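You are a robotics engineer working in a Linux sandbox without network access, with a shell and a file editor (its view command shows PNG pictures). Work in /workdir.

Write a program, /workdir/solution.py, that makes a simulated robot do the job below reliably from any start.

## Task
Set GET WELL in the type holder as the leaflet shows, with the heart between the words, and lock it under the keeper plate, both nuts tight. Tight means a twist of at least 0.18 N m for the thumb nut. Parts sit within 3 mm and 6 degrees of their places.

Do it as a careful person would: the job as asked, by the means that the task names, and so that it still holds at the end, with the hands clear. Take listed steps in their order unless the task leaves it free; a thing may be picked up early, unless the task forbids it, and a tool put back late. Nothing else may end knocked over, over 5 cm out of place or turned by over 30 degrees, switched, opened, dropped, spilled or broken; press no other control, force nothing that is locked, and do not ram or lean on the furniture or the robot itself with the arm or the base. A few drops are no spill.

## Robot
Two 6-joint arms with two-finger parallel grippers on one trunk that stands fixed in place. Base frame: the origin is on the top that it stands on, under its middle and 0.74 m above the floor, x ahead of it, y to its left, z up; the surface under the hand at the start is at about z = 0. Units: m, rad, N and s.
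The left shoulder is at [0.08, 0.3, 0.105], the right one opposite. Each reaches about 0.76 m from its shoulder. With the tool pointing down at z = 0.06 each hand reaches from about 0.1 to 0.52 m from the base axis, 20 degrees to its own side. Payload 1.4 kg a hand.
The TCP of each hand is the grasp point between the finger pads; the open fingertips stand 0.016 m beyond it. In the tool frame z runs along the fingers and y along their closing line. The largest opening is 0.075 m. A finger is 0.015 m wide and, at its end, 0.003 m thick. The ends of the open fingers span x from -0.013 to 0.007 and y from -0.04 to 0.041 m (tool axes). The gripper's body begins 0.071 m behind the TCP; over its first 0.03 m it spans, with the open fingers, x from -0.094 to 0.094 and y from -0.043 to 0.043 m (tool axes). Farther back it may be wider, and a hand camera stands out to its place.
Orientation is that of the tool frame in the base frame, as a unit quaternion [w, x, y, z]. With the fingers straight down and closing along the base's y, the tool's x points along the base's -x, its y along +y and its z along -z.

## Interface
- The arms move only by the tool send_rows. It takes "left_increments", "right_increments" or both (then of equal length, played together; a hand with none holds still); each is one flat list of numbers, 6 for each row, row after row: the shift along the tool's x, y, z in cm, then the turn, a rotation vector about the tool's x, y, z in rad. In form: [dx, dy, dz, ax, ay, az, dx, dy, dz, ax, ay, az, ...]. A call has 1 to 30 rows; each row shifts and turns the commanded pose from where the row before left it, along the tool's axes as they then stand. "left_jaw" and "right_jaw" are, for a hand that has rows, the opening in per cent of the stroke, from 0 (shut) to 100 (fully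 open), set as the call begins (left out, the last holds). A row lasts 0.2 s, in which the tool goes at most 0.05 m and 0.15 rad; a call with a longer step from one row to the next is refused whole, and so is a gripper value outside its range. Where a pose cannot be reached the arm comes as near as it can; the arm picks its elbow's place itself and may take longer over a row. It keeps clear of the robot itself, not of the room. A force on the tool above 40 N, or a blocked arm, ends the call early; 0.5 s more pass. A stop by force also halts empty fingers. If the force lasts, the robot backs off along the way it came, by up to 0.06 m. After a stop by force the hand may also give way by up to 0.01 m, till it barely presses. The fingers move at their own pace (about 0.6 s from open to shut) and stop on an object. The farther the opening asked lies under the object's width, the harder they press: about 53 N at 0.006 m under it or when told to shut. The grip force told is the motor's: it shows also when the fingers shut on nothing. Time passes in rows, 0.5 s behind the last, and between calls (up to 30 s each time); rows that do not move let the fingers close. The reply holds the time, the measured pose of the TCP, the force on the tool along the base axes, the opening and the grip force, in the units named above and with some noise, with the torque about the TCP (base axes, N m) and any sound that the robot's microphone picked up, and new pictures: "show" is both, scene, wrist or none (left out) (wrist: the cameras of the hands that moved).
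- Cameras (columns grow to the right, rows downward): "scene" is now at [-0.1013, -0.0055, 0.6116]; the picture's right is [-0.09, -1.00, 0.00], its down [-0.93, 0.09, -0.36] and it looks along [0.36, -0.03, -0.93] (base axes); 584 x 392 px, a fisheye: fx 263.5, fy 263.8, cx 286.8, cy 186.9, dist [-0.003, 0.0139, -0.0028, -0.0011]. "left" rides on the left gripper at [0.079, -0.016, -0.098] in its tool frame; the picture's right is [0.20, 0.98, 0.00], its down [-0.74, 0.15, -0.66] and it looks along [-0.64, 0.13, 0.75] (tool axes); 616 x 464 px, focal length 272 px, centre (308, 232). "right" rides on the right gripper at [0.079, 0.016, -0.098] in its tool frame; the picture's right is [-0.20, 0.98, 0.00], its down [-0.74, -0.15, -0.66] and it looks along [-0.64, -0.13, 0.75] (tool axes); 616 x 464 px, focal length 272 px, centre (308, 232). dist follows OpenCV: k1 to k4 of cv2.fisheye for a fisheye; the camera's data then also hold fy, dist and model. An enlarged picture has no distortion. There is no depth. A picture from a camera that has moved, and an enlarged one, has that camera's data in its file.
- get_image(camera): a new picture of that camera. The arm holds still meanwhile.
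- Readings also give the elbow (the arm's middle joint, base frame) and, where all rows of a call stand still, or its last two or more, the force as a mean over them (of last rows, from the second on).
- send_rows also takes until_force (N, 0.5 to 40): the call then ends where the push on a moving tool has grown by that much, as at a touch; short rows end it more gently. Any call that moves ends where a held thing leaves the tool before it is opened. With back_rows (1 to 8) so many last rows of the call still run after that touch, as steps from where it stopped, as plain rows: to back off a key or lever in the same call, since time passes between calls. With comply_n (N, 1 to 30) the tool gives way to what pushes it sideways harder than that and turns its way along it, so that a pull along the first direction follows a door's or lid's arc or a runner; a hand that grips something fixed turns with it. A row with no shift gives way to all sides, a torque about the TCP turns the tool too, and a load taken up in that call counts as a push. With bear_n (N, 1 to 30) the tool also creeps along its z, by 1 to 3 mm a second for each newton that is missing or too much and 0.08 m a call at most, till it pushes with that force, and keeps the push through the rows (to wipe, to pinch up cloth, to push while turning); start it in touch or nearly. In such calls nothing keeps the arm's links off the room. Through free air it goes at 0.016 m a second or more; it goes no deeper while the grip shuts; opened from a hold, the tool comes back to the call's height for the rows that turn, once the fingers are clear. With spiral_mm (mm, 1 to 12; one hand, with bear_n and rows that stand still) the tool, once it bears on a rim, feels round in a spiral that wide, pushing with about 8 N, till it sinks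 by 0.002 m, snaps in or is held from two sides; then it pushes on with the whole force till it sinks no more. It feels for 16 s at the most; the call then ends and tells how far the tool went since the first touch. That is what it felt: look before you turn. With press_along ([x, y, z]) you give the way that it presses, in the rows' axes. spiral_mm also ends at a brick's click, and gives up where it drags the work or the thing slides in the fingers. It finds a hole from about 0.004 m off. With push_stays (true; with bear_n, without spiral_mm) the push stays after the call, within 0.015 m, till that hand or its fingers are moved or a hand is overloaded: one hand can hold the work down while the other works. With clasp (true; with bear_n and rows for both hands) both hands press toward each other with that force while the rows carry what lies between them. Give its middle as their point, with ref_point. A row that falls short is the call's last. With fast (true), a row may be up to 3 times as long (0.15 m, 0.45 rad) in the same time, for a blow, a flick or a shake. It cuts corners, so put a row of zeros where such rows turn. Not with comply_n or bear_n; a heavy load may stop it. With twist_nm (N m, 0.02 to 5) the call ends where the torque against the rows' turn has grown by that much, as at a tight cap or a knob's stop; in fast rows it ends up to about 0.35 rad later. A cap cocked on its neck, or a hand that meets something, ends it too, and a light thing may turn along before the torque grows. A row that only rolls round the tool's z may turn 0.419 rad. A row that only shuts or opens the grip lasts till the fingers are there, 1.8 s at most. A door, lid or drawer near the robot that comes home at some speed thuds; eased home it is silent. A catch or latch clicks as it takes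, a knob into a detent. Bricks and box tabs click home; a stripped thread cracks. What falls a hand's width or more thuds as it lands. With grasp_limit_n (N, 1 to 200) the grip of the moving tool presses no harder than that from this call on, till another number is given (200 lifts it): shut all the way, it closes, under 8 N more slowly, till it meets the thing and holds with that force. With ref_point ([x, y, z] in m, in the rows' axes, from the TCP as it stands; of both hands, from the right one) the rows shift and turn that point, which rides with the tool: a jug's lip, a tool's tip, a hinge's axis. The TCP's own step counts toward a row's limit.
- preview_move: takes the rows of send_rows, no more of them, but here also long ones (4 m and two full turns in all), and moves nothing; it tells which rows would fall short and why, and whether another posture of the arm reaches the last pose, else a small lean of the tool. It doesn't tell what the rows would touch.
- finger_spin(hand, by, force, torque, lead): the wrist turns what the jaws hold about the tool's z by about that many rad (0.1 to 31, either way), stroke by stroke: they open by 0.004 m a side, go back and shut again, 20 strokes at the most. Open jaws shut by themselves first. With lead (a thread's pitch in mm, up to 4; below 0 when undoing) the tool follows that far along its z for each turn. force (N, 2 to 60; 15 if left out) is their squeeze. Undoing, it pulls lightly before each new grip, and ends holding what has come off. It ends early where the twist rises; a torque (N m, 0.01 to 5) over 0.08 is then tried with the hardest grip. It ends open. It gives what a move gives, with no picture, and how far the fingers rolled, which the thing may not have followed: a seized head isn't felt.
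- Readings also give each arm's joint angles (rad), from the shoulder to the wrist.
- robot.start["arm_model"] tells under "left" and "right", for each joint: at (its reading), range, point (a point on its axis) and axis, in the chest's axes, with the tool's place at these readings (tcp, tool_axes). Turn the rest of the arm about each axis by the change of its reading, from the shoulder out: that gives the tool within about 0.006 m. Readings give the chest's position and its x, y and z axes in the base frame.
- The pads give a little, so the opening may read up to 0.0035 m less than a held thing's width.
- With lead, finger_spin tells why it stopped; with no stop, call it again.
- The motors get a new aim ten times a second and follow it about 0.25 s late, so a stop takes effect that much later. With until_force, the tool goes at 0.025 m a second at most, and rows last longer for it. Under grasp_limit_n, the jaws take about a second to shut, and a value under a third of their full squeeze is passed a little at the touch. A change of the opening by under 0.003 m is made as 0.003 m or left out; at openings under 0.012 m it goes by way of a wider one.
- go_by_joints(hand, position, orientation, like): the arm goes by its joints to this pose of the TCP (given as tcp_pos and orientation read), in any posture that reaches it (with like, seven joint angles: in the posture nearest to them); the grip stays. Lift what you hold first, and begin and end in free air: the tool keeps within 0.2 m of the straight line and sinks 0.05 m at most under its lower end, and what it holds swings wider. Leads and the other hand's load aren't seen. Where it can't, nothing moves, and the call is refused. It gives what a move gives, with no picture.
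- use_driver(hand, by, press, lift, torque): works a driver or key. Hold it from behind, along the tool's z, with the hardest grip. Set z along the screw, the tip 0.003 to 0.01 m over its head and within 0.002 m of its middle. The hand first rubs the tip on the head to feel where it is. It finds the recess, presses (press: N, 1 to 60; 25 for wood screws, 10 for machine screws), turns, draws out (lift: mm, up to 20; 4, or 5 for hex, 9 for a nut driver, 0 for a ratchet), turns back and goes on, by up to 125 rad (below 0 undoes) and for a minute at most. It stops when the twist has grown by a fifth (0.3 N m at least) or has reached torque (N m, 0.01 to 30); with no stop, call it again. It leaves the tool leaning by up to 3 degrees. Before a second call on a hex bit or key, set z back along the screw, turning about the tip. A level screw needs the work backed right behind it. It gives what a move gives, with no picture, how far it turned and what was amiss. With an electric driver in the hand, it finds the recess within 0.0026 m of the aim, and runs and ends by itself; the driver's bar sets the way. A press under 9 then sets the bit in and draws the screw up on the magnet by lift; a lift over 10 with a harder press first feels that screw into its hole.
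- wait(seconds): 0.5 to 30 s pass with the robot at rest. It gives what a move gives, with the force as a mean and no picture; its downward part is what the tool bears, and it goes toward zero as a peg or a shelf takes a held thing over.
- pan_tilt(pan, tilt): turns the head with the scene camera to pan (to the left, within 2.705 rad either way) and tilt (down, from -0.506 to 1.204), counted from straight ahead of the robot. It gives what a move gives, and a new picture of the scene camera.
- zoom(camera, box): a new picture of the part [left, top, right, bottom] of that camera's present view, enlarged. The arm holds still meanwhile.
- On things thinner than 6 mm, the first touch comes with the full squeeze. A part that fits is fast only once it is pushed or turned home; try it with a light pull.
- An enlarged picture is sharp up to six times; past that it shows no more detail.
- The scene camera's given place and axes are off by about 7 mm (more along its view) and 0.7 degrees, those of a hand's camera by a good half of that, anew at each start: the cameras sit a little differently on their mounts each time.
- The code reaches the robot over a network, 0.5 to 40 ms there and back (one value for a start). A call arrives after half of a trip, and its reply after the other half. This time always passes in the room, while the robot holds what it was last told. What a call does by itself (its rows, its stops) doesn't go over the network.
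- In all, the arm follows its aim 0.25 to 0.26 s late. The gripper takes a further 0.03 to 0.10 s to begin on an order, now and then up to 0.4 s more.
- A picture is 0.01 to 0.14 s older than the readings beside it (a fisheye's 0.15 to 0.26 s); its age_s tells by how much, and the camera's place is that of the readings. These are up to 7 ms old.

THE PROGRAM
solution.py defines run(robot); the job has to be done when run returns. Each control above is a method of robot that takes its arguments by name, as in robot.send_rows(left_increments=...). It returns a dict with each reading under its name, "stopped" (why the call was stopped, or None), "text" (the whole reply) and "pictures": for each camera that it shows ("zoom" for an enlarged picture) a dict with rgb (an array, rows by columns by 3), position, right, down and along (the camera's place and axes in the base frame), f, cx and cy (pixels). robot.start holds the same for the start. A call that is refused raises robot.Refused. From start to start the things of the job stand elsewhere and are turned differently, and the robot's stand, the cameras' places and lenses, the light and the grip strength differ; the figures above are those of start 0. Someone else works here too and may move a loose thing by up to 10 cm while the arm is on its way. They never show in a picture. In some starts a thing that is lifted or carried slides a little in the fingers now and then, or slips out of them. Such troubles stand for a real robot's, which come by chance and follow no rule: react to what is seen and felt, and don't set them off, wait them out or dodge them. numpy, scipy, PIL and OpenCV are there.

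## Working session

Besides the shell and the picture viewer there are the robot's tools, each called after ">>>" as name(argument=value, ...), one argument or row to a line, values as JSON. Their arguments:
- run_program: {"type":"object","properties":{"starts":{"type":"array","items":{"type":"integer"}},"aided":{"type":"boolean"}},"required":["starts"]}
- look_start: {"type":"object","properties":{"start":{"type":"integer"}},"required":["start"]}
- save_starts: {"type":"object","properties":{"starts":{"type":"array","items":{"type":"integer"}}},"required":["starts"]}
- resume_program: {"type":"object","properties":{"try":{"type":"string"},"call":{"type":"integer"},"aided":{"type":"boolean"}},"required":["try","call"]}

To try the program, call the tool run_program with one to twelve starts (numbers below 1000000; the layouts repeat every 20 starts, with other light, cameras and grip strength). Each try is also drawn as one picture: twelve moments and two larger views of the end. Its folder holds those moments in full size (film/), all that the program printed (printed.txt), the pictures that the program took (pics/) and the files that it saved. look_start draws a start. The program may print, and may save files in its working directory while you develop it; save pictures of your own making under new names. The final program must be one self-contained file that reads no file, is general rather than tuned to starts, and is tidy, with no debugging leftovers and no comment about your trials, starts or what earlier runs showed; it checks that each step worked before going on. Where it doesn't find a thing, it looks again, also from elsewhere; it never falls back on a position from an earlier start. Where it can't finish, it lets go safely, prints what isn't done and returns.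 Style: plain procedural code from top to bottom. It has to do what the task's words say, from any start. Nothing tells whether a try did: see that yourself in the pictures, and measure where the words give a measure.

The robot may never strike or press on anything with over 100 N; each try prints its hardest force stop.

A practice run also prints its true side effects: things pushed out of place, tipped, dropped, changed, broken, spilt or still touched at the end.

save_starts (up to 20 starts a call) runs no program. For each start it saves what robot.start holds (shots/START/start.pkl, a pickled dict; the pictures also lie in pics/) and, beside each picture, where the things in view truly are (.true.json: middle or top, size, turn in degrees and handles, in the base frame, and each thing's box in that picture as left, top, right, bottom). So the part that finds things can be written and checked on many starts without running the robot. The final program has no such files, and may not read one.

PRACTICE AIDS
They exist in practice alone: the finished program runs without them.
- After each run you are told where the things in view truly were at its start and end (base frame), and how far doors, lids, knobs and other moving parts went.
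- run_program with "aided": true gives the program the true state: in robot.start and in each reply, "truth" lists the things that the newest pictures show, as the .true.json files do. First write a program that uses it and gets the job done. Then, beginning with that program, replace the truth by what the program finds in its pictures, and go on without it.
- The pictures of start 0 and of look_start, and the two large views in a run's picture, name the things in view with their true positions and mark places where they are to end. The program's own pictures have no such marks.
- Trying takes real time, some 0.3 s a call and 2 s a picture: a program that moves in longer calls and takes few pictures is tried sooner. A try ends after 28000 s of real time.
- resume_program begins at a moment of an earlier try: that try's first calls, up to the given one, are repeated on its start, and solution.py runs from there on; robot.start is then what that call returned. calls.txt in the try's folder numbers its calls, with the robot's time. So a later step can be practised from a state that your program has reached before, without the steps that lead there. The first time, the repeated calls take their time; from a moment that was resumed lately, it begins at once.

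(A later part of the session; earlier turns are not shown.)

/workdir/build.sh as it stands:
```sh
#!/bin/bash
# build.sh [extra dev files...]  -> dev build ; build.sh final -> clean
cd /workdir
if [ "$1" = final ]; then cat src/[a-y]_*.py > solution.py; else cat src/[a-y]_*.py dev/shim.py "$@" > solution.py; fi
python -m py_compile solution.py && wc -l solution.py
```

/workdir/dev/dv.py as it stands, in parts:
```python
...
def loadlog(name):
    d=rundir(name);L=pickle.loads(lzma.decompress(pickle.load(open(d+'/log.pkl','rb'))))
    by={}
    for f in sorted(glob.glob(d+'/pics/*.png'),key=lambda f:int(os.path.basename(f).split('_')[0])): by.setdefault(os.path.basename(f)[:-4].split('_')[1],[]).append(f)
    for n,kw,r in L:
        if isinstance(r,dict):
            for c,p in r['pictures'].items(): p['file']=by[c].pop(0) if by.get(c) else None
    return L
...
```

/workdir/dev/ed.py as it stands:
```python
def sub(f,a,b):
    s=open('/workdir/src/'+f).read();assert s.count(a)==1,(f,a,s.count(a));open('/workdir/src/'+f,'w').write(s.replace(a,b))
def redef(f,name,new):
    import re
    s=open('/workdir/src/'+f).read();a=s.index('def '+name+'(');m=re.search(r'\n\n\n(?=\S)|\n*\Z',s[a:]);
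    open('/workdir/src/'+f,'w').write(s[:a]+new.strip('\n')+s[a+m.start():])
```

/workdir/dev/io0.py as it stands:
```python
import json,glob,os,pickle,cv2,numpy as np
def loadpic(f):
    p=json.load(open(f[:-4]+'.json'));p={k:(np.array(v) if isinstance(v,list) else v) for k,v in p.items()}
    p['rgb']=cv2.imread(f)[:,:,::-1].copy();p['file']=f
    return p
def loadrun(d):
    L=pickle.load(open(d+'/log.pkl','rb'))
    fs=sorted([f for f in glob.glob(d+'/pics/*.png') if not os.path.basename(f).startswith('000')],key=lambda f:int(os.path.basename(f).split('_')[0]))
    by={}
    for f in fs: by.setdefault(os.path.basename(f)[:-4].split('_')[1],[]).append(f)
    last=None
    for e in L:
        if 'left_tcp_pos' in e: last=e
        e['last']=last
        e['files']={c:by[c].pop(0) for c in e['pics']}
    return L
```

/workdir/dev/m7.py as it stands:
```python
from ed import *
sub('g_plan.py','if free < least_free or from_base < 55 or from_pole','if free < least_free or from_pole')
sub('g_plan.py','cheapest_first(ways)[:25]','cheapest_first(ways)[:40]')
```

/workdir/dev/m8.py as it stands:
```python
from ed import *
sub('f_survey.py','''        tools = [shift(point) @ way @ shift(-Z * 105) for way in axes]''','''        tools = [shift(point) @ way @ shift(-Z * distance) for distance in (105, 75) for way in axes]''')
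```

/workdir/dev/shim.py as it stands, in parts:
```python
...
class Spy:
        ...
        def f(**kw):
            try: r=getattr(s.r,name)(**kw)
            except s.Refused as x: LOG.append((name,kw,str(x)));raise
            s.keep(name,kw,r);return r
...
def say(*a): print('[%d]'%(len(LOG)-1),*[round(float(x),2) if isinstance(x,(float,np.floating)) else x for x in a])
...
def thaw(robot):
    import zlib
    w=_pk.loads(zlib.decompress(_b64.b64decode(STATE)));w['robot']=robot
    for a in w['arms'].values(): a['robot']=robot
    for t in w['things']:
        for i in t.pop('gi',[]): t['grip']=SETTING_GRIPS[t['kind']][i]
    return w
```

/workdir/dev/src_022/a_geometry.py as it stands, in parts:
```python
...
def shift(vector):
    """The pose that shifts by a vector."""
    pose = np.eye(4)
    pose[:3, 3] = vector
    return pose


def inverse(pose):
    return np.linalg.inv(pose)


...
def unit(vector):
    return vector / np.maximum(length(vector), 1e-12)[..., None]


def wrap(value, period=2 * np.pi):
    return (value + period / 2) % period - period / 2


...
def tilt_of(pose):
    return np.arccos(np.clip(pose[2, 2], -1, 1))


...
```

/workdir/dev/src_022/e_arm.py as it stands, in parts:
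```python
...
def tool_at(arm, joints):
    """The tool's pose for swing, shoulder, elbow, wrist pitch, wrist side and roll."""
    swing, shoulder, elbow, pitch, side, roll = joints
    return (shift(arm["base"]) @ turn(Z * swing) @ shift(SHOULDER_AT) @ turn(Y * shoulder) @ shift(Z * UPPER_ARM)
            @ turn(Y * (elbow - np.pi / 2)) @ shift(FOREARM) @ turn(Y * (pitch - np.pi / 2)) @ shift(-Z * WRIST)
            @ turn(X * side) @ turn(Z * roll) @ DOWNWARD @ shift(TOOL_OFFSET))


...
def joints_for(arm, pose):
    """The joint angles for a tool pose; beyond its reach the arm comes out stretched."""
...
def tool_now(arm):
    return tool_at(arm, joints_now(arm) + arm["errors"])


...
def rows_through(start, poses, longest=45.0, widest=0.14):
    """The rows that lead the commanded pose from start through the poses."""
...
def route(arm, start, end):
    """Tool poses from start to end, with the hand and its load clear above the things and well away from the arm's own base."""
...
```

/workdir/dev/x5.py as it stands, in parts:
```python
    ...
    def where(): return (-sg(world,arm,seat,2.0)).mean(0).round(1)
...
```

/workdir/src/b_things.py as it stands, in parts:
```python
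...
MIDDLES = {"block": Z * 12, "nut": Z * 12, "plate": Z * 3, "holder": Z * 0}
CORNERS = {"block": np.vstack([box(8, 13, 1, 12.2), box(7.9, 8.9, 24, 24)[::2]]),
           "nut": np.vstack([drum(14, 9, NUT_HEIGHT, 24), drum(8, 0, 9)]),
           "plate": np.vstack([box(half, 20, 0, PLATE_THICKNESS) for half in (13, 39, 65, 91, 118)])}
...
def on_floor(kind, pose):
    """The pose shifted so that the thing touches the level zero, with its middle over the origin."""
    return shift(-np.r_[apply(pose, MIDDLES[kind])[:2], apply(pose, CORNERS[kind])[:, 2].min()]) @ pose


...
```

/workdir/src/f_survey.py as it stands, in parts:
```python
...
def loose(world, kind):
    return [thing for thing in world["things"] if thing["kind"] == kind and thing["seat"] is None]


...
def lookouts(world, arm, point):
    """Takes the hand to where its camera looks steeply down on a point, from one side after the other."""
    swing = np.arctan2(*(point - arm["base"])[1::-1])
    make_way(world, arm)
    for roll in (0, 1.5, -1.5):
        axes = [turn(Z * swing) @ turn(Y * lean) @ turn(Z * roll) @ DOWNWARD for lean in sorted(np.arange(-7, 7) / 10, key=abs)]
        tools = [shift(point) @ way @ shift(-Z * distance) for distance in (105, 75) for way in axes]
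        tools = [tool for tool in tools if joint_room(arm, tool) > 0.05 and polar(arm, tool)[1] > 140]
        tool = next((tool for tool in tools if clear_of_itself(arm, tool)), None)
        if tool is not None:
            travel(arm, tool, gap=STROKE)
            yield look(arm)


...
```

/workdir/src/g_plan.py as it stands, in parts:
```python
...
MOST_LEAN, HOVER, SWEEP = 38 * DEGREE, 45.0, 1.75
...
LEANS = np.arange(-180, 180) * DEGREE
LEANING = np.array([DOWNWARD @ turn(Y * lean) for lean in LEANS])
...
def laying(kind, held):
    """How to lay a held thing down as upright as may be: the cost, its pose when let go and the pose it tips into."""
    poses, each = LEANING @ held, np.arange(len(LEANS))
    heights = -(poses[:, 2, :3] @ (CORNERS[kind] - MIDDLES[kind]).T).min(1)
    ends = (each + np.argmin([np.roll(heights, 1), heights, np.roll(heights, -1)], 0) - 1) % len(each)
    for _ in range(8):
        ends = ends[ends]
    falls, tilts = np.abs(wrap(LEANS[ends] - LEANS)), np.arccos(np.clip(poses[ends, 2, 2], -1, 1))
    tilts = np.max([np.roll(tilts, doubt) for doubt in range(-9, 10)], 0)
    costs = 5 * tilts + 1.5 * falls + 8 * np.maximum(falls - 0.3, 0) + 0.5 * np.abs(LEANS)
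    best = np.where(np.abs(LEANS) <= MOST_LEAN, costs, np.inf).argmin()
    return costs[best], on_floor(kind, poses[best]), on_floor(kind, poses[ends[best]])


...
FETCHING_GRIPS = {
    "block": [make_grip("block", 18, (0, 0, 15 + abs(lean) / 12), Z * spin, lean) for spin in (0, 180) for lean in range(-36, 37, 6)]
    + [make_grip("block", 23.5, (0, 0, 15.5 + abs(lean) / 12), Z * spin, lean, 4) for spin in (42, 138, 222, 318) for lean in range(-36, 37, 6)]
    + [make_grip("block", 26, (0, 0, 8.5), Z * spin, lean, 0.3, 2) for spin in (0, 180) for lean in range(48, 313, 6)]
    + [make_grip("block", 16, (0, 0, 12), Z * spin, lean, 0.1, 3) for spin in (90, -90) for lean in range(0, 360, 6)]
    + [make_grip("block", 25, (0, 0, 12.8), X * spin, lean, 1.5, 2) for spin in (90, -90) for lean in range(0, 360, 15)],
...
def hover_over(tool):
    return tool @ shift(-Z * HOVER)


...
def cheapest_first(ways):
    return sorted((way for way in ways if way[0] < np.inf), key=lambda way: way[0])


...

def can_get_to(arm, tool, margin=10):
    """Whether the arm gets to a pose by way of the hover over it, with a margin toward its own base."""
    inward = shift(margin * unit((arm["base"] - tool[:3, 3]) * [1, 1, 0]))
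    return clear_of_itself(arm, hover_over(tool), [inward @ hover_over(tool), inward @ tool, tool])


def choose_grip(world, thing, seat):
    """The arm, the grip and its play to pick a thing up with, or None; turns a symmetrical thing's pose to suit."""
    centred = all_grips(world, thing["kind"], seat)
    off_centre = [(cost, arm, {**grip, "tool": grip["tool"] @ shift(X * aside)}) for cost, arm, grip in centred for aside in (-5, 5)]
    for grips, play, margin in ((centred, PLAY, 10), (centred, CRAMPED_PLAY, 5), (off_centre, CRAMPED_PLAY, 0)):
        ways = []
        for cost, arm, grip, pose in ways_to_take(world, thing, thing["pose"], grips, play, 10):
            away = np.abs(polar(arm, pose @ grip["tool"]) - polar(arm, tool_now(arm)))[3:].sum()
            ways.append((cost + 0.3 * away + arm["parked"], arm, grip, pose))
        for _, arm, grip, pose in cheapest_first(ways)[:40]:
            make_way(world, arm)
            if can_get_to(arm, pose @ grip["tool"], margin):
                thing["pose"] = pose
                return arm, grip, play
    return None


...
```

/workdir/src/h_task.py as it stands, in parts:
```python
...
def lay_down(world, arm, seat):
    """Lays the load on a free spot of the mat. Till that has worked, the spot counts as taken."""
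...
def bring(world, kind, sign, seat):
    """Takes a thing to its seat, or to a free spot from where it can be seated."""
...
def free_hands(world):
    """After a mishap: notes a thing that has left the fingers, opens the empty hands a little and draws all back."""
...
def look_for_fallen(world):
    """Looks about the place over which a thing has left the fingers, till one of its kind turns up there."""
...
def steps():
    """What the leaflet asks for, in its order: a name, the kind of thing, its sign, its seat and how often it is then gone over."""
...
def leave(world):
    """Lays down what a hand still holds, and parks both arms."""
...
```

```bash
cd /workdir && grep -v '^$' runs/027_start57/printed.txt | cut -c1-200 | head -24; grep -n "Trying\|DONE\|FAIL\|tight" runs/027_start57/printed.txt | cut -c1-220
```

```text
[23] grip block:E (139.2 -316.0 -0.2 yaw 173.7 tilt 0.1) right w 23.5 relay lean 12 play 7.0 calls 23
[27]  found False block:E (139.2 -316.0 -0.2 yaw 173.7 tilt 0.1) s 0.73 m 2.00 0.96
[28]   about holder 0.00/0.00 [ 304 -126   23]! | plate 0.00/0.00 [ 418 -126   18] | block 0.00/1.69 [ 279 -379   18]! | E 0.96/2.00 [ 139 -316   12] | L 0.96/2.31 [122  85  12]! | nut 0.00/1.80 [ 396
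[34]  found False block:E (139.2 -316.0 -0.2 yaw 173.7 tilt 0.1) s 0.73 m 2.00 0.96
[34]  studied block:E 6
[44] grip block:E (126.2 -262.6 -0.4 yaw 175.2 tilt 0.1) right w 18 relay lean 24 play 7.0 calls 10
[48]   about holder 0.00/0.00 [ 305 -125   22]! | E 0.94/2.30 [ 126 -263   12]!
[48]  found True block:E (126.1 -262.6 0.1 yaw 175.3 tilt 0.1) s 0.91 m 2.30 0.94
[57]  picked 9 gap 17.1 held off [-0.1  0.1  0.3] [0.4 0.  0. ] True b0.80 b0.85 b0.87
[58]  spot (247.1 -333.0 5.1 yaw 59.9 tilt 0.3)
[66]  laid 9
[67] grip block:E (247.0 -333.0 5.1 yaw 59.9 tilt 0.3) right w 18 set lean 0 play 7.0 calls 1
[71]   about C 0.94/2.29 [ 321 -326   18]! | E 0.95/2.32 [ 247 -333   18]!T
[71]  found True block:E (247.4 -333.5 6.1 yaw 60.2 tilt 0.2) s 0.92 m 2.32 0.95
[82]  picked 11 gap 17.1 held off [0.6 0.1 0.4] [ 0.6 -0.2 -0.3] True b0.87 b0.89 b0.91
[86]   sight [  1.6  -3.5 -31.4] max 3.9 held off [0.5 0.1 0.5] [ 0.5 -0.1 -0.2] (303.6 -126.3 23.2 yaw -89.5 tilt 0.2) ?0.64 ?0.89 b0.95 F [0.0, -0.4, -0.7]
[89]   sight [  0.1  -0.1 -10.9] max 0.2 held off [0.5 0.  0.5] [ 0.4 -0.2 -0.3] (303.6 -126.3 23.0 yaw -89.4 tilt 0.3) ?0.82 ?0.87 b0.93 F [-0.1, 0.1, 0.8]
[92]   sight [-0.1  0.3 -2.7] max 0.3 held off [0.5 0.  0.6] [ 0.4 -0.3 -0.3] (303.5 -126.3 22.9 yaw -89.4 tilt 0.3) ?0.81 ?0.86 b0.90 F [0.4, -0.3, 0.8]
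[97]  sits True block:E [ 0.1 -0.1  0.2  0.5 -0.  -0. ] ?0.85 ?0.86 b0.85
[98] grip block:L (122.0 85.2 0.2 yaw 106.0 tilt 0.3) right w 18 set lean 0 play 7.0 calls 1
[102]   about holder 0.00/0.00 [ 303 -126   22]! | L 0.97/2.27 [122  85  13]!
[102]  found True block:L (121.5 85.0 1.2 yaw 105.9 tilt 0.2) s 0.86 m 2.27 0.97
[114]  picked 12 gap 17.1 held off [-0.6 -0.  -0.5] [-0.  -0.1 -0.3] True b0.88 b0.91 b0.88
[118]   sight [  1.2  -0.1 -31.6] max 1.5 held off [-0.6 -0.1 -0.4] [-0.2 -0.1 -0.3] (303.5 -125.8 23.2 yaw -89.5 tilt 0.2) ?0.72 ?0.79 b0.94 F [-0.2, -0.5, 0.3]
101:[418]   tight True 8 h -0.3 [0.29, 0.27, 0.31, 0.34, 0.38, 0.35, 0.37, 0.43]
131:[564]   tight True 13 h -0.2 [0.2, 0.18, 0.24, 0.29, 0.27, 0.31, 0.34, 0.28, 0.2, 0.28, 0.31, 0.37, 0.39]
133:[575]   tight True 2 h -0.4 [0.37, 0.42]
134:DONE
```

```bash
cd /workdir/dev && (python a24.py > /tmp/a24.txt & python b13.py 1 > /tmp/b13.txt; wait); cut -c1-260 /tmp/a24.txt; cut -c1-170 /tmp/b13.txt
```

```text
0 G:l18/12>(232,1)r18/0 E:r18/18>(232,-94)r18/0 T:r16/23>(232,-30)r18/0 W:r18/11>(392,-318)r18/0 E:r18/18>(312,-430)r18/0 L:r18/0 L:l16/0>(232,1)r18/0 plate:r40/0 nut:l28/0 Tr nut:r28/0 Tr 8s
1 G:l16/0>(225,2)r18/0 E:l18/11>(225,2)r18/0 T:l18/6>(225,2)r18/0 W:r18/18>(369,-317)r18/0 E:r18/6>(337,-461)r18/0 L:r18/12 L:r18/24>(225,-141)r18/0 plate:r40/0 nut:l28/0 Tr nut:r28/0 Tr 9s
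2 G:r18/12 E:r16/30>(232,-28)r18/0 T:l18/0>(232,100)r18/11 heart:r18/0>(328,-412)r18/0 W:r18/36>(376,-252)r18/0 E:r18/11 L:r18/0 L:l18/6>(232,-28)r18/0 plate:r40/0 nut:l28/0 Tl nut:r28/0 Tr 9s
3 G:l16/18>(232,2)r18/0 E:l18/6>(232,1)r18/0 T:l16/6>(232,1)r18/0 W:r18/11 E:r18/0 L:r18/0 L:r18/11 plate:r40/0 nut:l28/0 Tr nut:r28/0 Tr 10s
4 G:l16/0>(232,1)r18/0 E:l18/11>(232,-30)r18/0 T:r18/29>(344,-398)r18/0 W:r18/0 E:r18/0 L:l18/29>(232,-46)r18/0 plate:r40/0 nut:l28/0 Tr nut:r28/0 Tr 9s
5 G:r18/11>(232,-82)r18/0 E:r18/0 T:l18/11>(312,-50)r18/0 heart:r18/18>(328,-498)r18/0 W:r18/0 E:r18/0 L:r18/0 L:r18/12 plate:r40/0 nut:r28/27>(280,-50)r28/0 Tr nut:r28/0 Tr 5s
6 G:r18/0 E:r18/11 T:r18/12 W:r18/0 L:r18/29>(232,-50)r18/0 L:r18/0 plate:r40/0 nut:r28/0 Tr nut:r28/27>(232,-50)r28/0 Tr 3s
7 G:l16/0>(229,-4)r18/0 E:r18/11>(229,-20)r18/0 T:l18/0>(229,-3)r18/0 heart:r18/0 W:r18/0 E:r18/0 L:l18/0>(229,-4)r18/0 plate:r40/0 nut:l28/0 Tr nut:r28/0 Tr 8s
8 G:r26/29>(228,-139,t21>0)r18/0 E:r18/6>(328,-478)r18/0 T:r18/0 W:r18/11 L:r18/11 plate:r40/0 nut:l28/9>(232,2)r28/0 Tr nut:r28/0 Tr 3s
9 G:l18/11>(215,-1)r18/0 E:r18/0 T:l16/0>(215,-1)r18/0 heart:r18/0 W:r16/23>(375,-209)r18/0 E:l16/0>(215,79)r18/11 L:l18/6>(215,-1)r18/0 L:r18/0>(279,-369)r18/0 plate:r40/14 nut:r28/0 Tr nut:l28/0 Tl 11s
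10 G:r18/0 E:r18/11 T:r18/11 W:r18/11 E:l16/6>(244,-9)r18/0 L:r18/0 L:l18/0>(212,6)r18/0 plate:r40/0 nut:l28/0 Tr nut:r28/0 Tr 3s
11 G:r18/12 E:r18/11 T:r18/0 heart:r18/0 W:r18/11 L:r18/0 L:r16/0>(232,-66)r18/0 plate:r40/0 nut:r28/27>(280,-50)r28/0 Tr nut:r28/0 Tr 3s
12 G:r18/11 E:r16/23>(310,-116)r18/0 T:r18/0 heart:r18/0 W:r18/11 E:r18/0 L:r18/0 L:r18/0 plate:r40/0 nut:r28/0 Tr 2s
13 G:l18/0>(264,84)r18/11 E:l18/6>(232,3)r18/11 T:r18/24>(232,-28)r18/0 heart:r18/0 W:r18/0 L:r18/0 L:l18/0>(232,3)r18/0 plate:r40/0 nut:l28/0 Tl nut:r28/0 Tr 9s
14 G:r18/29>(211,-55)r18/0 E:r16/30>(211,-55)r18/0 T:l16/0>(211,9)r18/0 heart:r18/0 W:r18/0 E:r18/0 L:r18/0 L:r18/0 plate:r40/0 nut:l28/0 Tr nut:r28/0 Tr 4s
15 G:r18/6>(214,-15)r18/0 E:r16/24>(214,-15)r18/0 T:r16/30>(214,-16)r18/0 heart:r18/0 W:r18/18>(358,-288)r18/0 E:r18/0 L:l16/12>(214,-31)r18/0 L:r18/0 plate:r40/0 nut:l28/0 Tr nut:r28/0 Tr 5s
16 G:l18/18>(232,1)r18/0 E:l16/0>(232,1)r18/0 T:r18/29>(344,-254)r18/0 heart:r18/12>(344,-414)r18/0 W:r18/0 L:r18/6>(232,-62)r18/0 L:r18/6>(344,-446)r18/0 plate:r40/0 nut:r28/0 Tr nut:l28/9>(232,2)r28/0 Tr 9s
17 G:r18/11>(232,-94)r18/0 E:l18/18>(232,1)r18/0 T:r18/11 heart:r16/0>(232,-446)r18/0 W:r18/12 E:r18/0 L:r18/0 L:r18/0 plate:r40/0 nut:l28/0 Tr nut:r28/0 Tr 4s
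18 G:l18/0>(230,39)r18/11 E:l16/0>(230,39)r18/11 T:l18/0>(230,39)r18/11 heart:r16/0>(262,-217)r18/0 W:r18/12>(390,-233)r18/0 L:r18/0 L:l18/6>(230,6)r18/0 plate:r40/14 nut:l28/0 Tl nut:r28/0 Tr 11s
19 G:l18/0>(248,98)r18/11 E:l18/11>(232,-30)r18/0 T:l18/24>(232,-94)r18/0 W:r18/11>(376,-350)r18/0 E:r18/0 L:r18/0 L:l18/6>(232,-30)r18/0 plate:r40/0 nut:l28/0 Tr nut:r28/0 Tr 9s
block [243.  26.] t0 y cl 3 r18/6>(215,-16,t0>0)r18/0 1s
block [ 242. -144.] t180 y cl 4 r16/17>(215,-125,t124>109)r16/0>(214,-135,t81>90)r16/17>(221,-66,t34>0)r18/0 3s
block [ 359. -261.] t90 x cl 10 r25/0>(369,-292,t90>90)r26/29>(306,-391,t21>0)r18/0 2s
block [189. 238.] t90 x cl 250 l26/29>(228,16,t21>0)r18/0 1s
block [ 246. -302.] t107 y cl 11 r16/7>(258,-444,t81>90)r16/24>(258,-466,t28>0)r18/0 1s
nut [153.  -5.] t180 y cl 109 r28/0>(182,-20,t180>180)r28/0>(182,-20,t180>180)r28/0>(182,-20,t180>180)r28/0>(182,-20,t180>180)r28/0>(182,-20,t180>180)r28/0>(182,-20,t180>
block [347.  35.] t180 y cl 7 r26/24>(391,-251,t117>90)r26/29>(356,-244,t21>0)r18/0 2s
nut [433.  26.] t56 x cl 82 r28/25>(230,-109,t7>0)r28/0 1s
block [247. -50.] t180 y cl 6 r16/24>(222,-168,t117>109)r16/1>(237,-120,t81>90)r16/23>(226,-126,t28>0)r18/0 3s
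nut [ 231. -475.] t56 x cl 120 r28/10>(255,-477,t7>0)r28/0 1s
block [248.  21.] t90 y cl 1 r25/14c>(221,-6,t90>90)r16/23>(210,-126,t27>0)r18/0 2s
block [ 348. -462.] t180 y cl 49 r16/18>(291,-422,t124>109)r16/31>(292,-423,t39>0)r18/0 2s
block [ 351. -282.] t0 y cl 4 r16/0>(376,-318,t0>0)r18/0 1s
nut [ 438. -434.] t56 x cl 60 r28/24>(390,-414,t15>0)r28/0 1s
block [ 355. -156.] t90 y cl 0 r16/24>(209,-65,t27>0)r18/0 1s
block [451. -12.] t90 x cl 64 r26/29>(306,-113,t21>0)r18/0 1s
block [ 378. -105.] t0 y cl 9 r16/6>(248,-78,t0>0)r18/0 1s
block [225.  85.] t90 x cl 34 r26/29>(228,-57,t21>0)r18/0 1s
block [ 235. -110.] t90 y cl 2 r16/23c>(211,-52,t28>0)r18/0 1s
block [ 171. -330.] t180 y cl 27 r16/18>(319,-391,t124>109)r16/0>(322,-422,t81>90)r16/23>(323,-409,t28>0)r18/0 3s
block [ 224. -160.] t180 y cl 8 r16/18>(279,-414,t124>109)r16/31>(271,-432,t39>0)r18/0 2s
nut [351. 199.] t180 y cl 39 l28/0>(232,1,t180>180)r28/9>(232,1,t180>180)r28/8>(232,1,t180>180)r28/8>(232,1,t180>180)r28/8>(232,1,t180>180)r28/8>(232,1,t180>180) LOOP 18s
block [ 361. -143.] t90 x cl 8 r26/0>(241,-116,t90>90)r26/29>(225,-129,t21>0)r18/0 2s
nut [176.  63.] t90 x cl 69 r28/9>(222,-81,t60>56)r28/2>(229,-29,t15>0)l28/0 3s
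nut [ 245. -106.] t180 y cl 2 r28/8>(232,-62,t180>180)r28/0>(232,-62,t180>180)r28/0>(232,-62,t180>180)r28/0>(232,-62,t180>180)r28/0>(232,-62,t180>180)r28/0>(232,-62,t180>
block [204. 251.] t180 y cl 85 r26/42>(290,-358,t99>90)r26/29>(341,-367,t21>0)r18/0 1s
nut [243.  80.] t180 y cl 9 r28/9>(230,7,t180>180)r28/0>(230,7,t180>180)r28/0>(230,7,t180>180)r28/0>(230,7,t180>180)r28/0>(230,7,t180>180)r28/0>(230,7,t180>180) LOOP 17s
block [207. 190.] t0 y cl 24 r16/30>(215,-17,t0>0)r18/0 1s
nut [ 374. -122.] t90 x cl 7 r28/31>(392,-263,t56>56)r28/1>(374,-304,t15>0)r28/0 3s
nut [264.  83.] t90 x cl 34 r28/9>(222,-99,t60>56)r28/2>(228,-110,t15>0)r28/0 2s
block [250. -43.] t90 y cl 7 r25/14>(242,-54,t90>90)r16/23>(376,-273,t27>0)r18/0 2s
nut [ 223. -424.] t180 y cl 69 r28/0>(264,-402,t180>180)r28/0>(248,-450,t180>180)r28/0>(264,-466,t180>180)r28/0>(280,-466,t180>180)r28/0>(280,-482,t180>180)r28/0>(280,-48
block [ 355. -181.] t180 y cl 1 r16/12>(349,-296,t129>108)r16/0>(303,-414,t81>90)r16/23>(309,-398,t28>0)r18/0 3s
nut [ 319. -373.] t56 x cl 20 r28/10>(294,-398,t7>0)r28/0 1s
block [ 246. -117.] t90 x cl 8 r26/18>(242,-68,t90>90)r26/29>(228,-123,t21>0)r18/0 2s
nut [443. 215.] t180 y cl 54 l28/9>(232,1,t180>180)r28/8>(232,1,t180>180)r28/8>(232,1,t180>180)r28/8>(232,1,t180>180)r28/8>(232,1,t180>180)r28/8>(232,1,t180>180) LOOP 19s
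block [260. -10.] t90 y cl 4 r25/0>(231,13,t90>90)r16/24>(318,-385,t27>0)r18/0 2s
block [ 247. -464.] t0 y cl 101 r18/0>(257,-461,t0>0)r18/0 1s
nut [ 249. -250.] t56 x cl 5 r28/24>(310,-384,t15>0)r28/0 1s
block [256. 167.] t90 y cl 90 l16/23>(234,-57,t28>0)r18/0 2s
block [ 201. -174.] t0 y cl 3 r18/0 0s
block [154. 234.] t180 y cl 59 r26/36>(226,-130,t106>90)r26/30>(261,-232,t21>0)r18/0 1s
nut [ 252. -143.] t90 x cl 4 r28/36>(228,-13,t15>0)r28/0 1s
block [ 488. -141.] t107 y cl 26 r16/29>(340,-360,t40>0)r18/0 1s
block [ 360. -346.] t90 y cl 5 r16/24c>(259,-452,t27>0)r18/0 1s
block [ 208. -378.] t90 x cl 66 r26/0>(226,-472,t90>90)r26/29>(234,-474,t21>0)r18/0 2s
block [ 373. -146.] t90 y cl 4 r16/12>(336,-236,t39>0)r18/0 1s
nut [209.  96.] t56 x cl 85 l28/10>(230,2,t7>0)r28/0 1s
nut [353. -85.] t56 x cl 1 r28/1>(213,-3,t15>0)l28/0 1s
block [436. 121.] t107 y cl 140 r16/40>(321,-129,t27>0)r18/0 1s
block [ 249. -119.] t90 y cl 1 r16/24c>(222,-65,t28>0)r18/0 1s
block [ 205. -219.] t180 y cl 51 r16/18>(232,-215,t124>109)r16/0>(232,-201,t81>90)r16/23>(226,-158,t28>0)r18/0 4s
block [ 233. -255.] t90 x cl 3 r25/14>(349,-301,t90>90)r26/29>(302,-400,t21>0)r18/0 2s
block [ 492. -334.] t107 y cl 73 r16/1>(274,-406,t81>90)r16/23>(259,-398,t28>0)r18/0 2s
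nut [ 239. -100.] t56 x cl 8 r28/11>(230,-62,t7>0)r28/0 1s
block [ 303. -278.] t90 x cl 4 r26/30>(274,-375,t21>0)r18/0 1s
block [ 219. -209.] t180 y cl 4 r26/24>(254,-483,t117>89)r26/29>(259,-478,t21>0)r18/0 2s
block [193. -26.] t107 y cl 56 r16/29>(340,-360,t40>0)r18/0 1s
block [ 249. -258.] t180 y cl 4 r16/24>(222,-136,t117>109)r16/1>(237,-168,t81>90)r16/23>(227,-187,t28>0)r18/0 3s
block [ 244. -100.] t180 y cl 10 r16/18>(223,-103,t124>109)r16/1>(221,-102,t81>90)r16/17>(228,-1,t34>0)r18/0 3s
```

```bash
cd /workdir/dev && cat > m9.py <<'EOF'
from ed import *
sub('g_plan.py','''    tilts = np.max([np.roll(tilts, doubt) for doubt in range(-9, 10)], 0)
''','''    doubt = 9 if kind == "block" else 3
    tilts = np.max([np.roll(tilts, degrees) for degrees in range(-doubt, doubt + 1)], 0)
''')
EOF
python m9.py; (python b13.py 2 > /tmp/a24.txt & python b13.py 1 > /tmp/b13.txt; wait); cat /tmp/a24.txt /tmp/b13.txt | grep "^nut.*t180\|LOOP\|NOGRIP\|NOSPOT" | cut -c1-200; grep -l "nut/t1[5-8]" ../runs/*/printed.txt
```

```text
nut [232.   7.] t180 y cl 29 r28/36>(385,-264,t106>90)r28/27>(347,-301,t25>0)r28/0 2s
nut [ 359. -200.] t180 y cl 3 r28/0>(408,-258,t180>180)r28/35>(370,-411,t106>90)r28/26>(355,-388,t25>0)r28/0 7s
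nut [ 228. -471.] t180 y cl 122 r28/36>(215,-466,t106>90)r28/27>(219,-477,t25>0)r28/0 2s
nut [221. -37.] t180 y cl 53 r28/36>(306,-423,t106>90)r28/27>(290,-430,t25>0)r28/0 2s
nut [252. -19.] t180 y cl 1 r28/36>(219,-73,t106>90)r28/0>(220,-104,t55>55)r28/2>(225,-132,t15>0)r28/0 5s
nut [ 233. -210.] t180 y cl 3 r28/36>(374,-251,t106>90)r28/27>(352,-272,t25>0)r28/0 2s
nut [456. 201.] t180 y cl 57 l28/36>(278,108,t106>90)r28/27>(220,-106,t25>0)r28/0 2s
nut [153.  -5.] t180 y cl 109 r28/36>(352,-202,t106>90)r28/27>(374,-217,t25>0)r28/0 2s
nut [351. 199.] t180 y cl 39 l28/36>(285,123,t106>90)r28/27>(226,2,t25>0)r28/0 2s
nut [ 245. -106.] t180 y cl 2 r28/35>(222,-67,t106>90)r28/0>(223,-66,t55>55)r28/2>(229,-63,t15>0)r28/0 4s
nut [243.  80.] t180 y cl 9 r28/36>(224,-143,t106>90)r28/27>(224,-8,t25>0)l28/0 2s
nut [ 223. -424.] t180 y cl 69 r28/36>(222,-503,t106>90)r28/27>(226,-514,t25>0)r28/0 2s
nut [443. 215.] t180 y cl 54 l28/36>(269,123,t106>90)r28/27>(226,2,t25>0)r28/0 2s
../runs/022_start59/printed.txt
```

```bash
cd /workdir && grep -n "nut/t1[5-8]" runs/022_start59/printed.txt | cut -c1-300 | head; grep -h "grip nut" runs/02[12]*/printed.txt | grep -v "tilt [0-9]\.[0-9])" | cut -c1-150; grep -n "grip nut\|picked" runs/027_start57/printed.txt | tail -8 | cut -c1-150
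```

```text
4:[52] survey holder 0.00/0.00 [ 320 -129   23]! | plate 0.00/0.00 [ 434 -129   18] | L 0.97/2.20 [ 311 -408   16] | nut/t178 0.00/1.39 [ 189 -783   10] | C 0.96/2.24 [ 333 -327   17] | E 0.94/2.20 [ 434 -470   15] | nut 0.00/1.86 [ 408 -399   15] | W 0.96/2.21 [ 468 -318   17] | L 0.97/2.26 [403 20
76:[299] survey holder 0.00/0.00 [ 320 -129   23]! | plate 0.00/0.00 [ 434 -129   18] | L 0.97/2.22 [ 311 -408   16] | nut/t178 0.00/1.39 [ 189 -783   10] | C 0.96/2.24 [ 333 -327   17] | E 0.95/2.21 [ 435 -471   15] | nut 0.00/1.86 [ 408 -399   15] | W 0.96/2.21 [ 468 -318   17] | L 0.90/2.21 [400 
[779] grip nut:None (317.4 -212.0 11.5 yaw 94.5 tilt 64.5) NONE calls 0
[1040] grip nut:None (382.1 -361.2 20.2 yaw -50.7 tilt 90.3) right w 28 relay lean 9 play 7.0 calls 1
[1071] grip nut:None (338.0 -421.7 12.7 yaw 60.0 tilt 56.6) right w 28 relay lean 3 play 7.0 calls 1
59:[228] grip nut:None (377.5 137.2 3.2 yaw 150.0 tilt 0.6) left w 28 relay lean 9 play 7.0 calls 3
62:[234] grip nut:None (394.8 134.7 5.5 yaw 150.0 tilt 0.1) left w 28 relay lean 9 play 7.0 calls 1
65:[250]  picked 13 gap 26.3 held off [0.9 0.1 0.5] [ 0.2  0.2 -0. ] True n0.75 n0.80 n0.82
68:[262] grip nut:None (375.1 35.0 6.0 yaw 120.0 tilt 0.3) right w 28 set lean 0 play 7.0 calls 3
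71:[268] grip nut:None (355.0 40.6 5.5 yaw 120.0 tilt 0.3) right w 28 set lean 0 play 7.0 calls 1
74:[283]  picked 11 gap 26.1 held off [0.1 0.  0.2] [-0.2 -0.4  0. ] True n0.77 n0.79 n0.79
102:[421] grip nut:None (396.3 -395.5 5.7 yaw -120.0 tilt 0.2) right w 28 set lean 0 play 7.0 calls 1
105:[440]  picked 16 gap 26.8 held off [ 0.1  0.  -0. ] [-0.1  0.1 -0. ] True n0.79 n0.79 n0.79
```

```bash
cd /workdir/dev && cat > x10.py <<'EOF'
def flip_laying(kind, held):
    poses, each = LEANING @ held, np.arange(len(LEANS))
    heights = -(poses[:, 2, :3] @ (CORNERS[kind] - MIDDLES[kind]).T).min(1)
    ends = (each + np.argmin([np.roll(heights, 1), heights, np.roll(heights, -1)], 0) - 1) % len(each)
    for _ in range(8):
        ends = ends[ends]
    falls, tilts = np.abs(wrap(LEANS[ends] - LEANS)), np.pi-np.arccos(np.clip(poses[ends, 2, 2], -1, 1))
    costs = 5 * tilts + 1.5 * falls + 8 * np.maximum(falls - 0.3, 0) + 0.5 * np.abs(LEANS)
    best = np.where(np.abs(LEANS) <= MOST_LEAN, costs, np.inf).argmin()
    return costs[best], on_floor(kind, poses[best]), on_floor(kind, poses[ends[best]])
def experiment(robot):
    global laying,all_grips,set_in
    w=thaw(robot);L0,A0,S0=laying,all_grips,set_in;done=[]
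    def attempt(kind,sign,seat):
        try: bring(w,kind,sign,seat)
        except RuntimeError as e:
            say('MISHAP',e);free_hands(w)
            if w['fallen']: look_for_fallen(w)
    def use(f,kind):
        global laying
        laying=f
        for g in FETCHING_GRIPS[kind]: g['relay']=6+f(kind,inverse(g['tool']))[0]
    keep=FETCHING_GRIPS['block'];FETCHING_GRIPS['block']=[g for g in keep if g['width']==23.5]
    all_grips=lambda world,kind,seat:A0(world,kind,None)
    for k in range(3): say('=== diagonal');attempt('block','E',steps()[5][3])
    FETCHING_GRIPS['block']=keep;seat=steps()[18][3]
    def fake(world,arm,s): done.append(1);lay_down(world,arm,seat)
    set_in=fake
    for rep in range(2):
        use(flip_laying,'nut');all_grips=lambda world,kind,seat:A0(world,kind,None)
        for k in range(5):
            say('=== flip');attempt('nut',None,seat)
            if any(t['taken'] and tilt_of(t['pose'])>2.9 for t in loose(w,'nut')): break
        use(L0,'nut');all_grips=A0;done.clear()
        for k in range(9):
            say('=== back');attempt('nut',None,seat)
            if done: break
    leave(w)
EOF
cd ..; ./build.sh dev/w1.py dev/st_022_start57_289.py dev/x10.py
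```

```text
2187 solution.py
```

>>> resume_program(
  try="022_start57",
  call=289,
)

```text
start 57: the program ran to its end; ended at 768 s after 983 calls; force stops 0; side effects: none; picture: runs/028_start57/film.png
truly, at the start (base frame, m): type holder middle [0.305, -0.13, 0.026], turned -90.0 degrees; letter g block middle [0.248, 0.057, 0.019], turned 63.0 degrees; letter t block middle [0.124, 0.147, 0.013], turned -57.0 degrees; letter w block middle [0.451, -0.345, 0.019], turned -148.0 degrees; letter e block middle [0.45, 0.09, 0.019], turned -61.0 degrees; letter l block middle [0.278, -0.382, 0.019], turned -15.0 degrees; letter l block middle [0.125, 0.084, 0.013], turned 105.0 degrees; keeper plate middle [0.425, -0.13, 0.018], turned -90.0 degrees; thumb nut middle [0.377, 0.135, 0.015], turned 167.0 degrees; thumb nut middle [0.395, -0.4, 0.015], turned -90.0 degrees; letter c block middle [0.32, -0.33, 0.019], turned -83.0 degrees; gingham middle [0.298, 0.414, 0.024], its own corners [[0.328, 0.511, 0.003], [0.226, 0.451, 0.001], [0.268, 0.474, 0.027], [0.417, 0.331, 0.001]], 22% lying open; plate rest middle [0.425, -0.13, 0.011], turned -90.0 degrees; project board middle [0.475, -0.13, 0.003], turned -90.0 degrees; letter f block middle [0.32, 0.07, 0.019], turned -90.0 degrees; leaflet middle [0.656, -0.13, 0.139], turned -90.0 degrees
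truly, at the end (base frame, m): type holder middle [0.305, -0.13, 0.026], turned -90.0 degrees; letter g block middle [0.305, -0.061, 0.029], turned -90.0 degrees; letter e block middle [0.126, -0.265, 0.013], turned 175.0 degrees; letter t block middle [0.305, -0.1, 0.029], turned -90.0 degrees; heart block middle [0.305, -0.12, 0.029], turned -90.0 degrees; letter w block middle [0.305, -0.14, 0.029], turned -90.0 degrees; letter e block middle [0.305, -0.081, 0.029], turned -90.0 degrees; letter l block middle [0.278, -0.382, 0.019], turned -15.0 degrees; letter l block middle [0.125, 0.084, 0.013], turned 105.0 degrees; keeper plate middle [0.425, -0.13, 0.018], turned -90.0 degrees; thumb nut middle [0.377, 0.135, 0.015], turned 167.0 degrees; thumb nut middle [0.395, -0.4, 0.015], turned -90.0 degrees; letter c block middle [0.32, -0.33, 0.019], turned -83.0 degrees; gingham middle [0.298, 0.414, 0.024], its own corners [[0.328, 0.511, 0.003], [0.226, 0.451, 0.001], [0.268, 0.474, 0.027], [0.417, 0.331, 0.001]], 22% lying open; plate rest middle [0.425, -0.13, 0.011], turned -90.0 degrees; project board middle [0.475, -0.13, 0.003], turned -90.0 degrees
```

```bash
cd /workdir && grep -v '^$' runs/028_start57/printed.txt | grep -v "survey\|shift" | cut -c1-170 | (head -22; echo ...; tail -8)
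```

```text
[0] === diagonal
[7] grip block:E (139.2 -316.0 -0.2 yaw 173.7 tilt 0.1) right w 23.5 relay lean 12 play 7.0 calls 7
[11]  found False block:E (139.2 -316.0 -0.2 yaw 173.7 tilt 0.1) s 0.73 m 2.00 0.96
[12]   about holder 0.00/0.00 [ 304 -126   23]! | plate 0.00/0.00 [ 418 -126   18] | block 0.00/1.69 [ 279 -379   18]! | E 0.96/2.00 [ 139 -316   12] | L 0.96/2.31 [122  
[18]  found False block:E (139.2 -316.0 -0.2 yaw 173.7 tilt 0.1) s 0.73 m 2.00 0.96
[18]  studied block:E 6
[36] grip block:E (126.5 -262.6 -0.4 yaw 175.2 tilt 0.6) left w 23.5 relay lean 30 play 7.0 calls 18
[40]   about E 0.96/2.27 [ 143 -265   12]!
[40]  found True block:E (142.7 -264.5 0.0 yaw 174.6 tilt 0.2) s 0.89 m 2.27 0.96
[58] grip block:E (142.7 -264.5 0.0 yaw 174.6 tilt 0.2) right w 23.5 relay lean 36 play 7.0 calls 18
[62]   about E 0.94/2.30 [ 126 -263   12]!
[62]  found True block:E (126.2 -262.8 0.5 yaw 175.2 tilt 0.1) s 0.90 m 2.30 0.94
[139] grip block:E (126.2 -262.8 0.5 yaw 175.2 tilt 0.1) NONE calls 77
[147]   about E 0.96/2.20 [ 124 -264   13]!
[147]  found True block:E (123.4 -264.4 0.7 yaw 175.3 tilt 0.7) s 0.85 m 2.20 0.96
[147]  studied block:E 8
[225] grip block:E (123.4 -264.4 0.7 yaw 175.3 tilt 0.7) NONE calls 78
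[230] MISHAP the right arm stopped: out of reach
[232] freed None
[232] === diagonal
[310] grip block:E (123.4 -264.4 0.7 yaw 175.3 tilt 0.7) NONE calls 78
[315] MISHAP the right arm stopped: out of reach
...
```

```bash
cd /workdir && grep -v '^$' runs/028_start57/printed.txt | grep -v "survey\|shift\|about" | cut -c1-170 | tail -n +18 | head -50; cd dev; python - <<'EOF'
from dv import *
L=loadlog('028_start57')
for i,(n,kw,r) in enumerate(L[:240]):
    if n=='preview_move' and (i>225 or 139<i<146): print(i,len(list(kw.values())[0])//6,r['text'][:200])
    elif n!='preview_move' and isinstance(r,dict) and (r.get('stopped') or 'out of reach' in r['text']): print(i,n,{k:(len(v)//6 if isinstance(v,list) else v) for k,v in kw.items()},r['text'][:400])
EOF
```

```text
[315] MISHAP the right arm stopped: out of reach
[317] freed None
[317] === diagonal
[395] grip block:E (123.4 -264.4 0.7 yaw 175.3 tilt 0.7) NONE calls 78
[404]  found True block:E (123.9 -264.3 0.2 yaw 175.6 tilt 1.1) s 0.81 m 2.23 0.96
[404]  studied block:E 9
[483] grip block:E (123.9 -264.3 0.2 yaw 175.6 tilt 1.1) left w 23.5 relay lean 35 play 3.5 calls 79
[487]  found True block:E (142.9 -264.4 0.7 yaw 174.7 tilt 0.5) s 0.81 m 2.17 0.95
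[505] grip block:E (142.9 -264.4 0.7 yaw 174.7 tilt 0.5) right w 23.5 relay lean 36 play 7.0 calls 18
[509]  found True block:E (126.2 -262.8 0.5 yaw 175.2 tilt 0.1) s 0.90 m 2.30 0.94
[514]  found True block:L (278.6 -378.2 6.0 yaw -14.9 tilt 0.1) s 0.84 m 2.25 0.97
[514]  studied block:L 5
[657] grip block:E (126.2 -262.8 0.5 yaw 175.2 tilt 0.1) left w 23.5 relay lean 30 play 3.5 calls 74
[661]  found True block:E (142.7 -264.4 0.3 yaw 174.6 tilt 0.1) s 0.90 m 2.29 0.96
[679] grip block:E (142.7 -264.4 0.3 yaw 174.6 tilt 0.1) right w 23.5 relay lean 36 play 7.0 calls 18
[682]  found True block:E (126.2 -262.7 0.6 yaw 175.2 tilt 0.2) s 0.89 m 2.25 0.94
[756] grip block:E (126.2 -262.7 0.6 yaw 175.2 tilt 0.2) left w 23.5 relay lean 30 play 3.5 calls 74
[760]  found True block:E (142.8 -264.5 0.3 yaw 174.6 tilt 0.3) s 0.90 m 2.28 0.95
[778] grip block:E (142.8 -264.5 0.3 yaw 174.6 tilt 0.3) right w 23.5 relay lean 36 play 7.0 calls 18
[782]  found True block:E (126.2 -262.7 0.5 yaw 175.2 tilt 0.1) s 0.90 m 2.30 0.94
[856] grip block:E (126.2 -262.7 0.5 yaw 175.2 tilt 0.1) left w 23.5 relay lean 30 play 3.5 calls 74
[860]  found True block:E (142.7 -264.5 0.2 yaw 174.6 tilt 0.2) s 0.91 m 2.30 0.95
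[878] grip block:E (142.7 -264.5 0.2 yaw 174.6 tilt 0.2) right w 23.5 relay lean 36 play 7.0 calls 18
[882]  found True block:E (126.1 -262.7 0.5 yaw 175.1 tilt 0.2) s 0.91 m 2.31 0.94
[956] grip block:E (126.1 -262.7 0.5 yaw 175.1 tilt 0.2) left w 23.5 relay lean 30 play 3.5 calls 74
[961]  found True block:E (142.6 -264.5 0.3 yaw 174.6 tilt 0.2) s 0.89 m 2.31 0.95
[979] grip block:E (142.6 -264.5 0.3 yaw 174.6 tilt 0.2) right w 23.5 relay lean 36 play 7.0 calls 18
[983]  found True block:E (126.0 -262.7 0.6 yaw 175.2 tilt 0.2) s 0.90 m 2.30 0.94
Traceback (most recent call last):
  File "solution.py", line 2100, in run
    try: globals().get('experiment',_run)(Spy(robot))
         ~~~~~~~~~~~~~~~~~~~~~~~~~~~~~~~~^^^^^^^^^^^^
  File "solution.py", line 2174, in experiment
    for k in range(3): say('=== diagonal');attempt('block','E',steps()[5][3])
                                           ~~~~~~~^^^^^^^^^^^^^^^^^^^^^^^^^^^
  File "solution.py", line 2164, in attempt
    try: bring(w,kind,sign,seat)
         ~~~~~^^^^^^^^^^^^^^^^^^
  File "solution.py", line 1930, in bring
    fetch(world, kind, sign, seat)
    ~~~~~^^^^^^^^^^^^^^^^^^^^^^^^^
  File "solution.py", line 1898, in fetch
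    raise LookupError(f"the {kind} is not to be found within reach")
LookupError: the block is not to be found within reach
calls 984 cpu 58
140 15 right hand would fall short: row 15 (row 15: the arm would meet the robot's body; short by 0.024 m and 0.017 rad; no clear posture reaches the last pose from here; it does with the tool turned by [-0.
141 14 right hand would fall short: row 14 (row 14: the arm would meet the robot's body; short by 0.011 m and 0.017 rad; no clear posture reaches the last pose from here; it does with the tool turned by [-0.
142 14 every row is in reach
226 15 right hand would fall short: row 15 (row 15: the arm would meet the robot's body; short by 0.026 m and 0.017 rad; no clear posture reaches the last pose from here; it does with the tool turned by [-0.
227 14 right hand would fall short: row 14 (row 14: the arm would meet the robot's body; short by 0.014 m and 0.017 rad; no clear posture reaches the last pose from here; it does with the tool turned by [-0.
228 14 every row is in reach
230 send_rows {'right_increments': 15, 'right_jaw': 100.0} time: 457.1
left_tcp_pos: [0.1293, 0.484, 0.1511]
left_orientation: [0.012, -0.549, 0.836, 0.008]
left_force: [0.0, 0.7, 0.5]
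left_ft_torque: [0.0, 0.02, 0.01]
left_finger_gap: 0.0751
left_gripper_force: 0.1
left_joint angles: [-1.203, -0.143, 0.0, 1.85, 1.405, 1.569, -0.04]
left_elbow: [0.0539, 0.2839, 0.3659]
right_tcp_pos: [0.1455, -0.2553, 0.0902]
right_orientation: [-0.143, -0.259, 0.954, -0.
233 16 right hand would fall short: row 10, 11, 12, 14, 15 (row 10: the arm would meet the robot's body; short by 0.012 m and 0.0 rad; no clear posture reaches the last pose from here)
234 14 right hand would fall short: row 9, 10, 12, 13 (row 9: the arm would meet the robot's body; short by 0.025 m and 0.0 rad; no clear posture reaches the last pose from here)
235 12 right hand would fall short: row 7, 8, 10, 11 (row 7: the arm would meet the robot's body; short by 0.014 m and 0.0 rad; no clear posture reaches the last pose from here)
236 12 right hand would fall short: row 8, 10, 11 (row 8: the arm would meet the robot's body; short by 0.018 m and 0.0 rad; no clear posture reaches the last pose from here)
237 14 right hand would fall short: row 10, 11, 12, 13, 14 (row 10: the arm would meet the robot's body; short by 0.027 m and 0.0 rad; no clear posture reaches the last pose from here)
238 14 right hand would fall short: row 10, 11, 12, 13, 14 (row 10: the arm would meet the robot's body; short by 0.032 m and 0.0 rad; no clear posture reaches the last pose from here)
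239 12 right hand would fall short: row 10, 11 (row 10: the arm would meet the robot's body; short by 0.009 m and 0.0 rad; no clear posture reaches the last pose from here)
```

```bash
cd /workdir/dev && cat > m10.py <<'EOF'
from ed import *
redef('e_arm.py','clear_of_itself','''
def clear_of_itself(arm, targets, margin=10):
    """Asks the robot whether the arm can travel to a pose and on through further ones, with a margin toward its own base."""
    way, inward = route(arm, tool_now(arm), targets[0]), shift(margin * unit((arm["base"] - targets[-1][:3, 3]) * [1, 1, 0]))
    poses = way[::-len(way) // 20][::-1] + [inward @ target for target in targets] + targets[-1:]
    aims = [tool_at(arm, joints_for(arm, pose) - arm["errors"]) for pose in poses]
    rows = rows_through(arm["command"], aims, np.inf, np.inf)
    reply = arm["robot"].preview_move(**{arm["name"] + "_increments": rows.ravel().tolist()})
    return "fall short" not in reply["text"]
''')
redef('g_plan.py','can_get_to','''
def can_get_to(arm, tool, margin=10):
    return clear_of_itself(arm, [hover_over(tool), tool], margin)
''')
sub('f_survey.py','clear_of_itself(arm, tool))','clear_of_itself(arm, [tool]))')
sub('g_plan.py','''    """The arm, the grip and its play to pick a thing up with, or None; turns a symmetrical thing's pose to suit."""
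    centred = all_grips(world, thing["kind"], seat)
''','''    """The arm, the grip and its play to pick a thing up with, or None; turns a symmetrical thing's pose to suit.

    Each arm sees a thing in a slightly different place, so with every look the one that saw it last is favoured more.
    """
    centred = cheapest_first((cost + 8 * max(thing["looks"] - 2, 0) * (arm["name"] != thing["seen_by"]), arm, grip)
                             for cost, arm, grip in all_grips(world, thing["kind"], seat))
''')
EOF
python m10.py; sed -i "s/attempt('block','E',steps()\[5\]\[3\])/attempt('block','L',steps()[7][3])/" x10.py; cd ..; ./build.sh dev/w1.py dev/st_022_start57_289.py dev/x10.py
```

```text
2189 solution.py
```

>>> resume_program(
  try="022_start57",
  call=289,
)

```text
start 57: the program ran to its end; ended at 827 s after 357 calls; force stops 0; side effects: none; picture: runs/029_start57/film.png
truly, at the start (base frame, m): type holder middle [0.305, -0.13, 0.026], turned -90.0 degrees; letter g block middle [0.248, 0.057, 0.019], turned 63.0 degrees; letter t block middle [0.124, 0.147, 0.013], turned -57.0 degrees; letter w block middle [0.451, -0.345, 0.019], turned -148.0 degrees; letter e block middle [0.45, 0.09, 0.019], turned -61.0 degrees; letter l block middle [0.278, -0.382, 0.019], turned -15.0 degrees; letter l block middle [0.125, 0.084, 0.013], turned 105.0 degrees; keeper plate middle [0.425, -0.13, 0.018], turned -90.0 degrees; thumb nut middle [0.377, 0.135, 0.015], turned 167.0 degrees; thumb nut middle [0.395, -0.4, 0.015], turned -90.0 degrees; letter c block middle [0.32, -0.33, 0.019], turned -83.0 degrees; gingham middle [0.298, 0.414, 0.024], its own corners [[0.328, 0.511, 0.003], [0.226, 0.451, 0.001], [0.268, 0.474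, 0.027], [0.417, 0.331, 0.001]], 22% lying open; plate rest middle [0.425, -0.13, 0.011], turned -90.0 degrees; project board middle [0.475, -0.13, 0.003], turned -90.0 degrees; letter f block middle [0.32, 0.07, 0.019], turned -90.0 degrees; leaflet middle [0.656, -0.13, 0.139], turned -90.0 degrees
truly, at the end (base frame, m): type holder middle [0.305, -0.13, 0.026], turned -90.0 degrees; letter g block middle [0.305, -0.061, 0.029], turned -90.0 degrees; letter e block middle [0.141, -0.321, 0.013], turned 174.0 degrees; letter t block middle [0.305, -0.1, 0.029], turned -90.0 degrees; heart block middle [0.305, -0.12, 0.029], turned -90.0 degrees; letter w block middle [0.305, -0.14, 0.029], turned -90.0 degrees; letter e block middle [0.305, -0.081, 0.029], turned -90.0 degrees; letter l block middle [0.278, -0.382, 0.019], turned -15.0 degrees; letter l block middle [0.232, -0.239, 0.019], turned 47.0 degrees; keeper plate middle [0.425, -0.13, 0.018], turned -90.0 degrees; thumb nut middle [0.377, 0.135, 0.015], turned 167.0 degrees; thumb nut middle [0.31, -0.45, 0.015], turned 47.0 degrees; gingham middle [0.298, 0.414, 0.024], its own corners [[0.328, 0.511, 0.003], [0.226, 0.451, 0.001], [0.268, 0.474, 0.027], [0.417, 0.331, 0.001]], 22% lying open; letter c block middle [0.32, -0.33, 0.019], turned -83.0 degrees
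```

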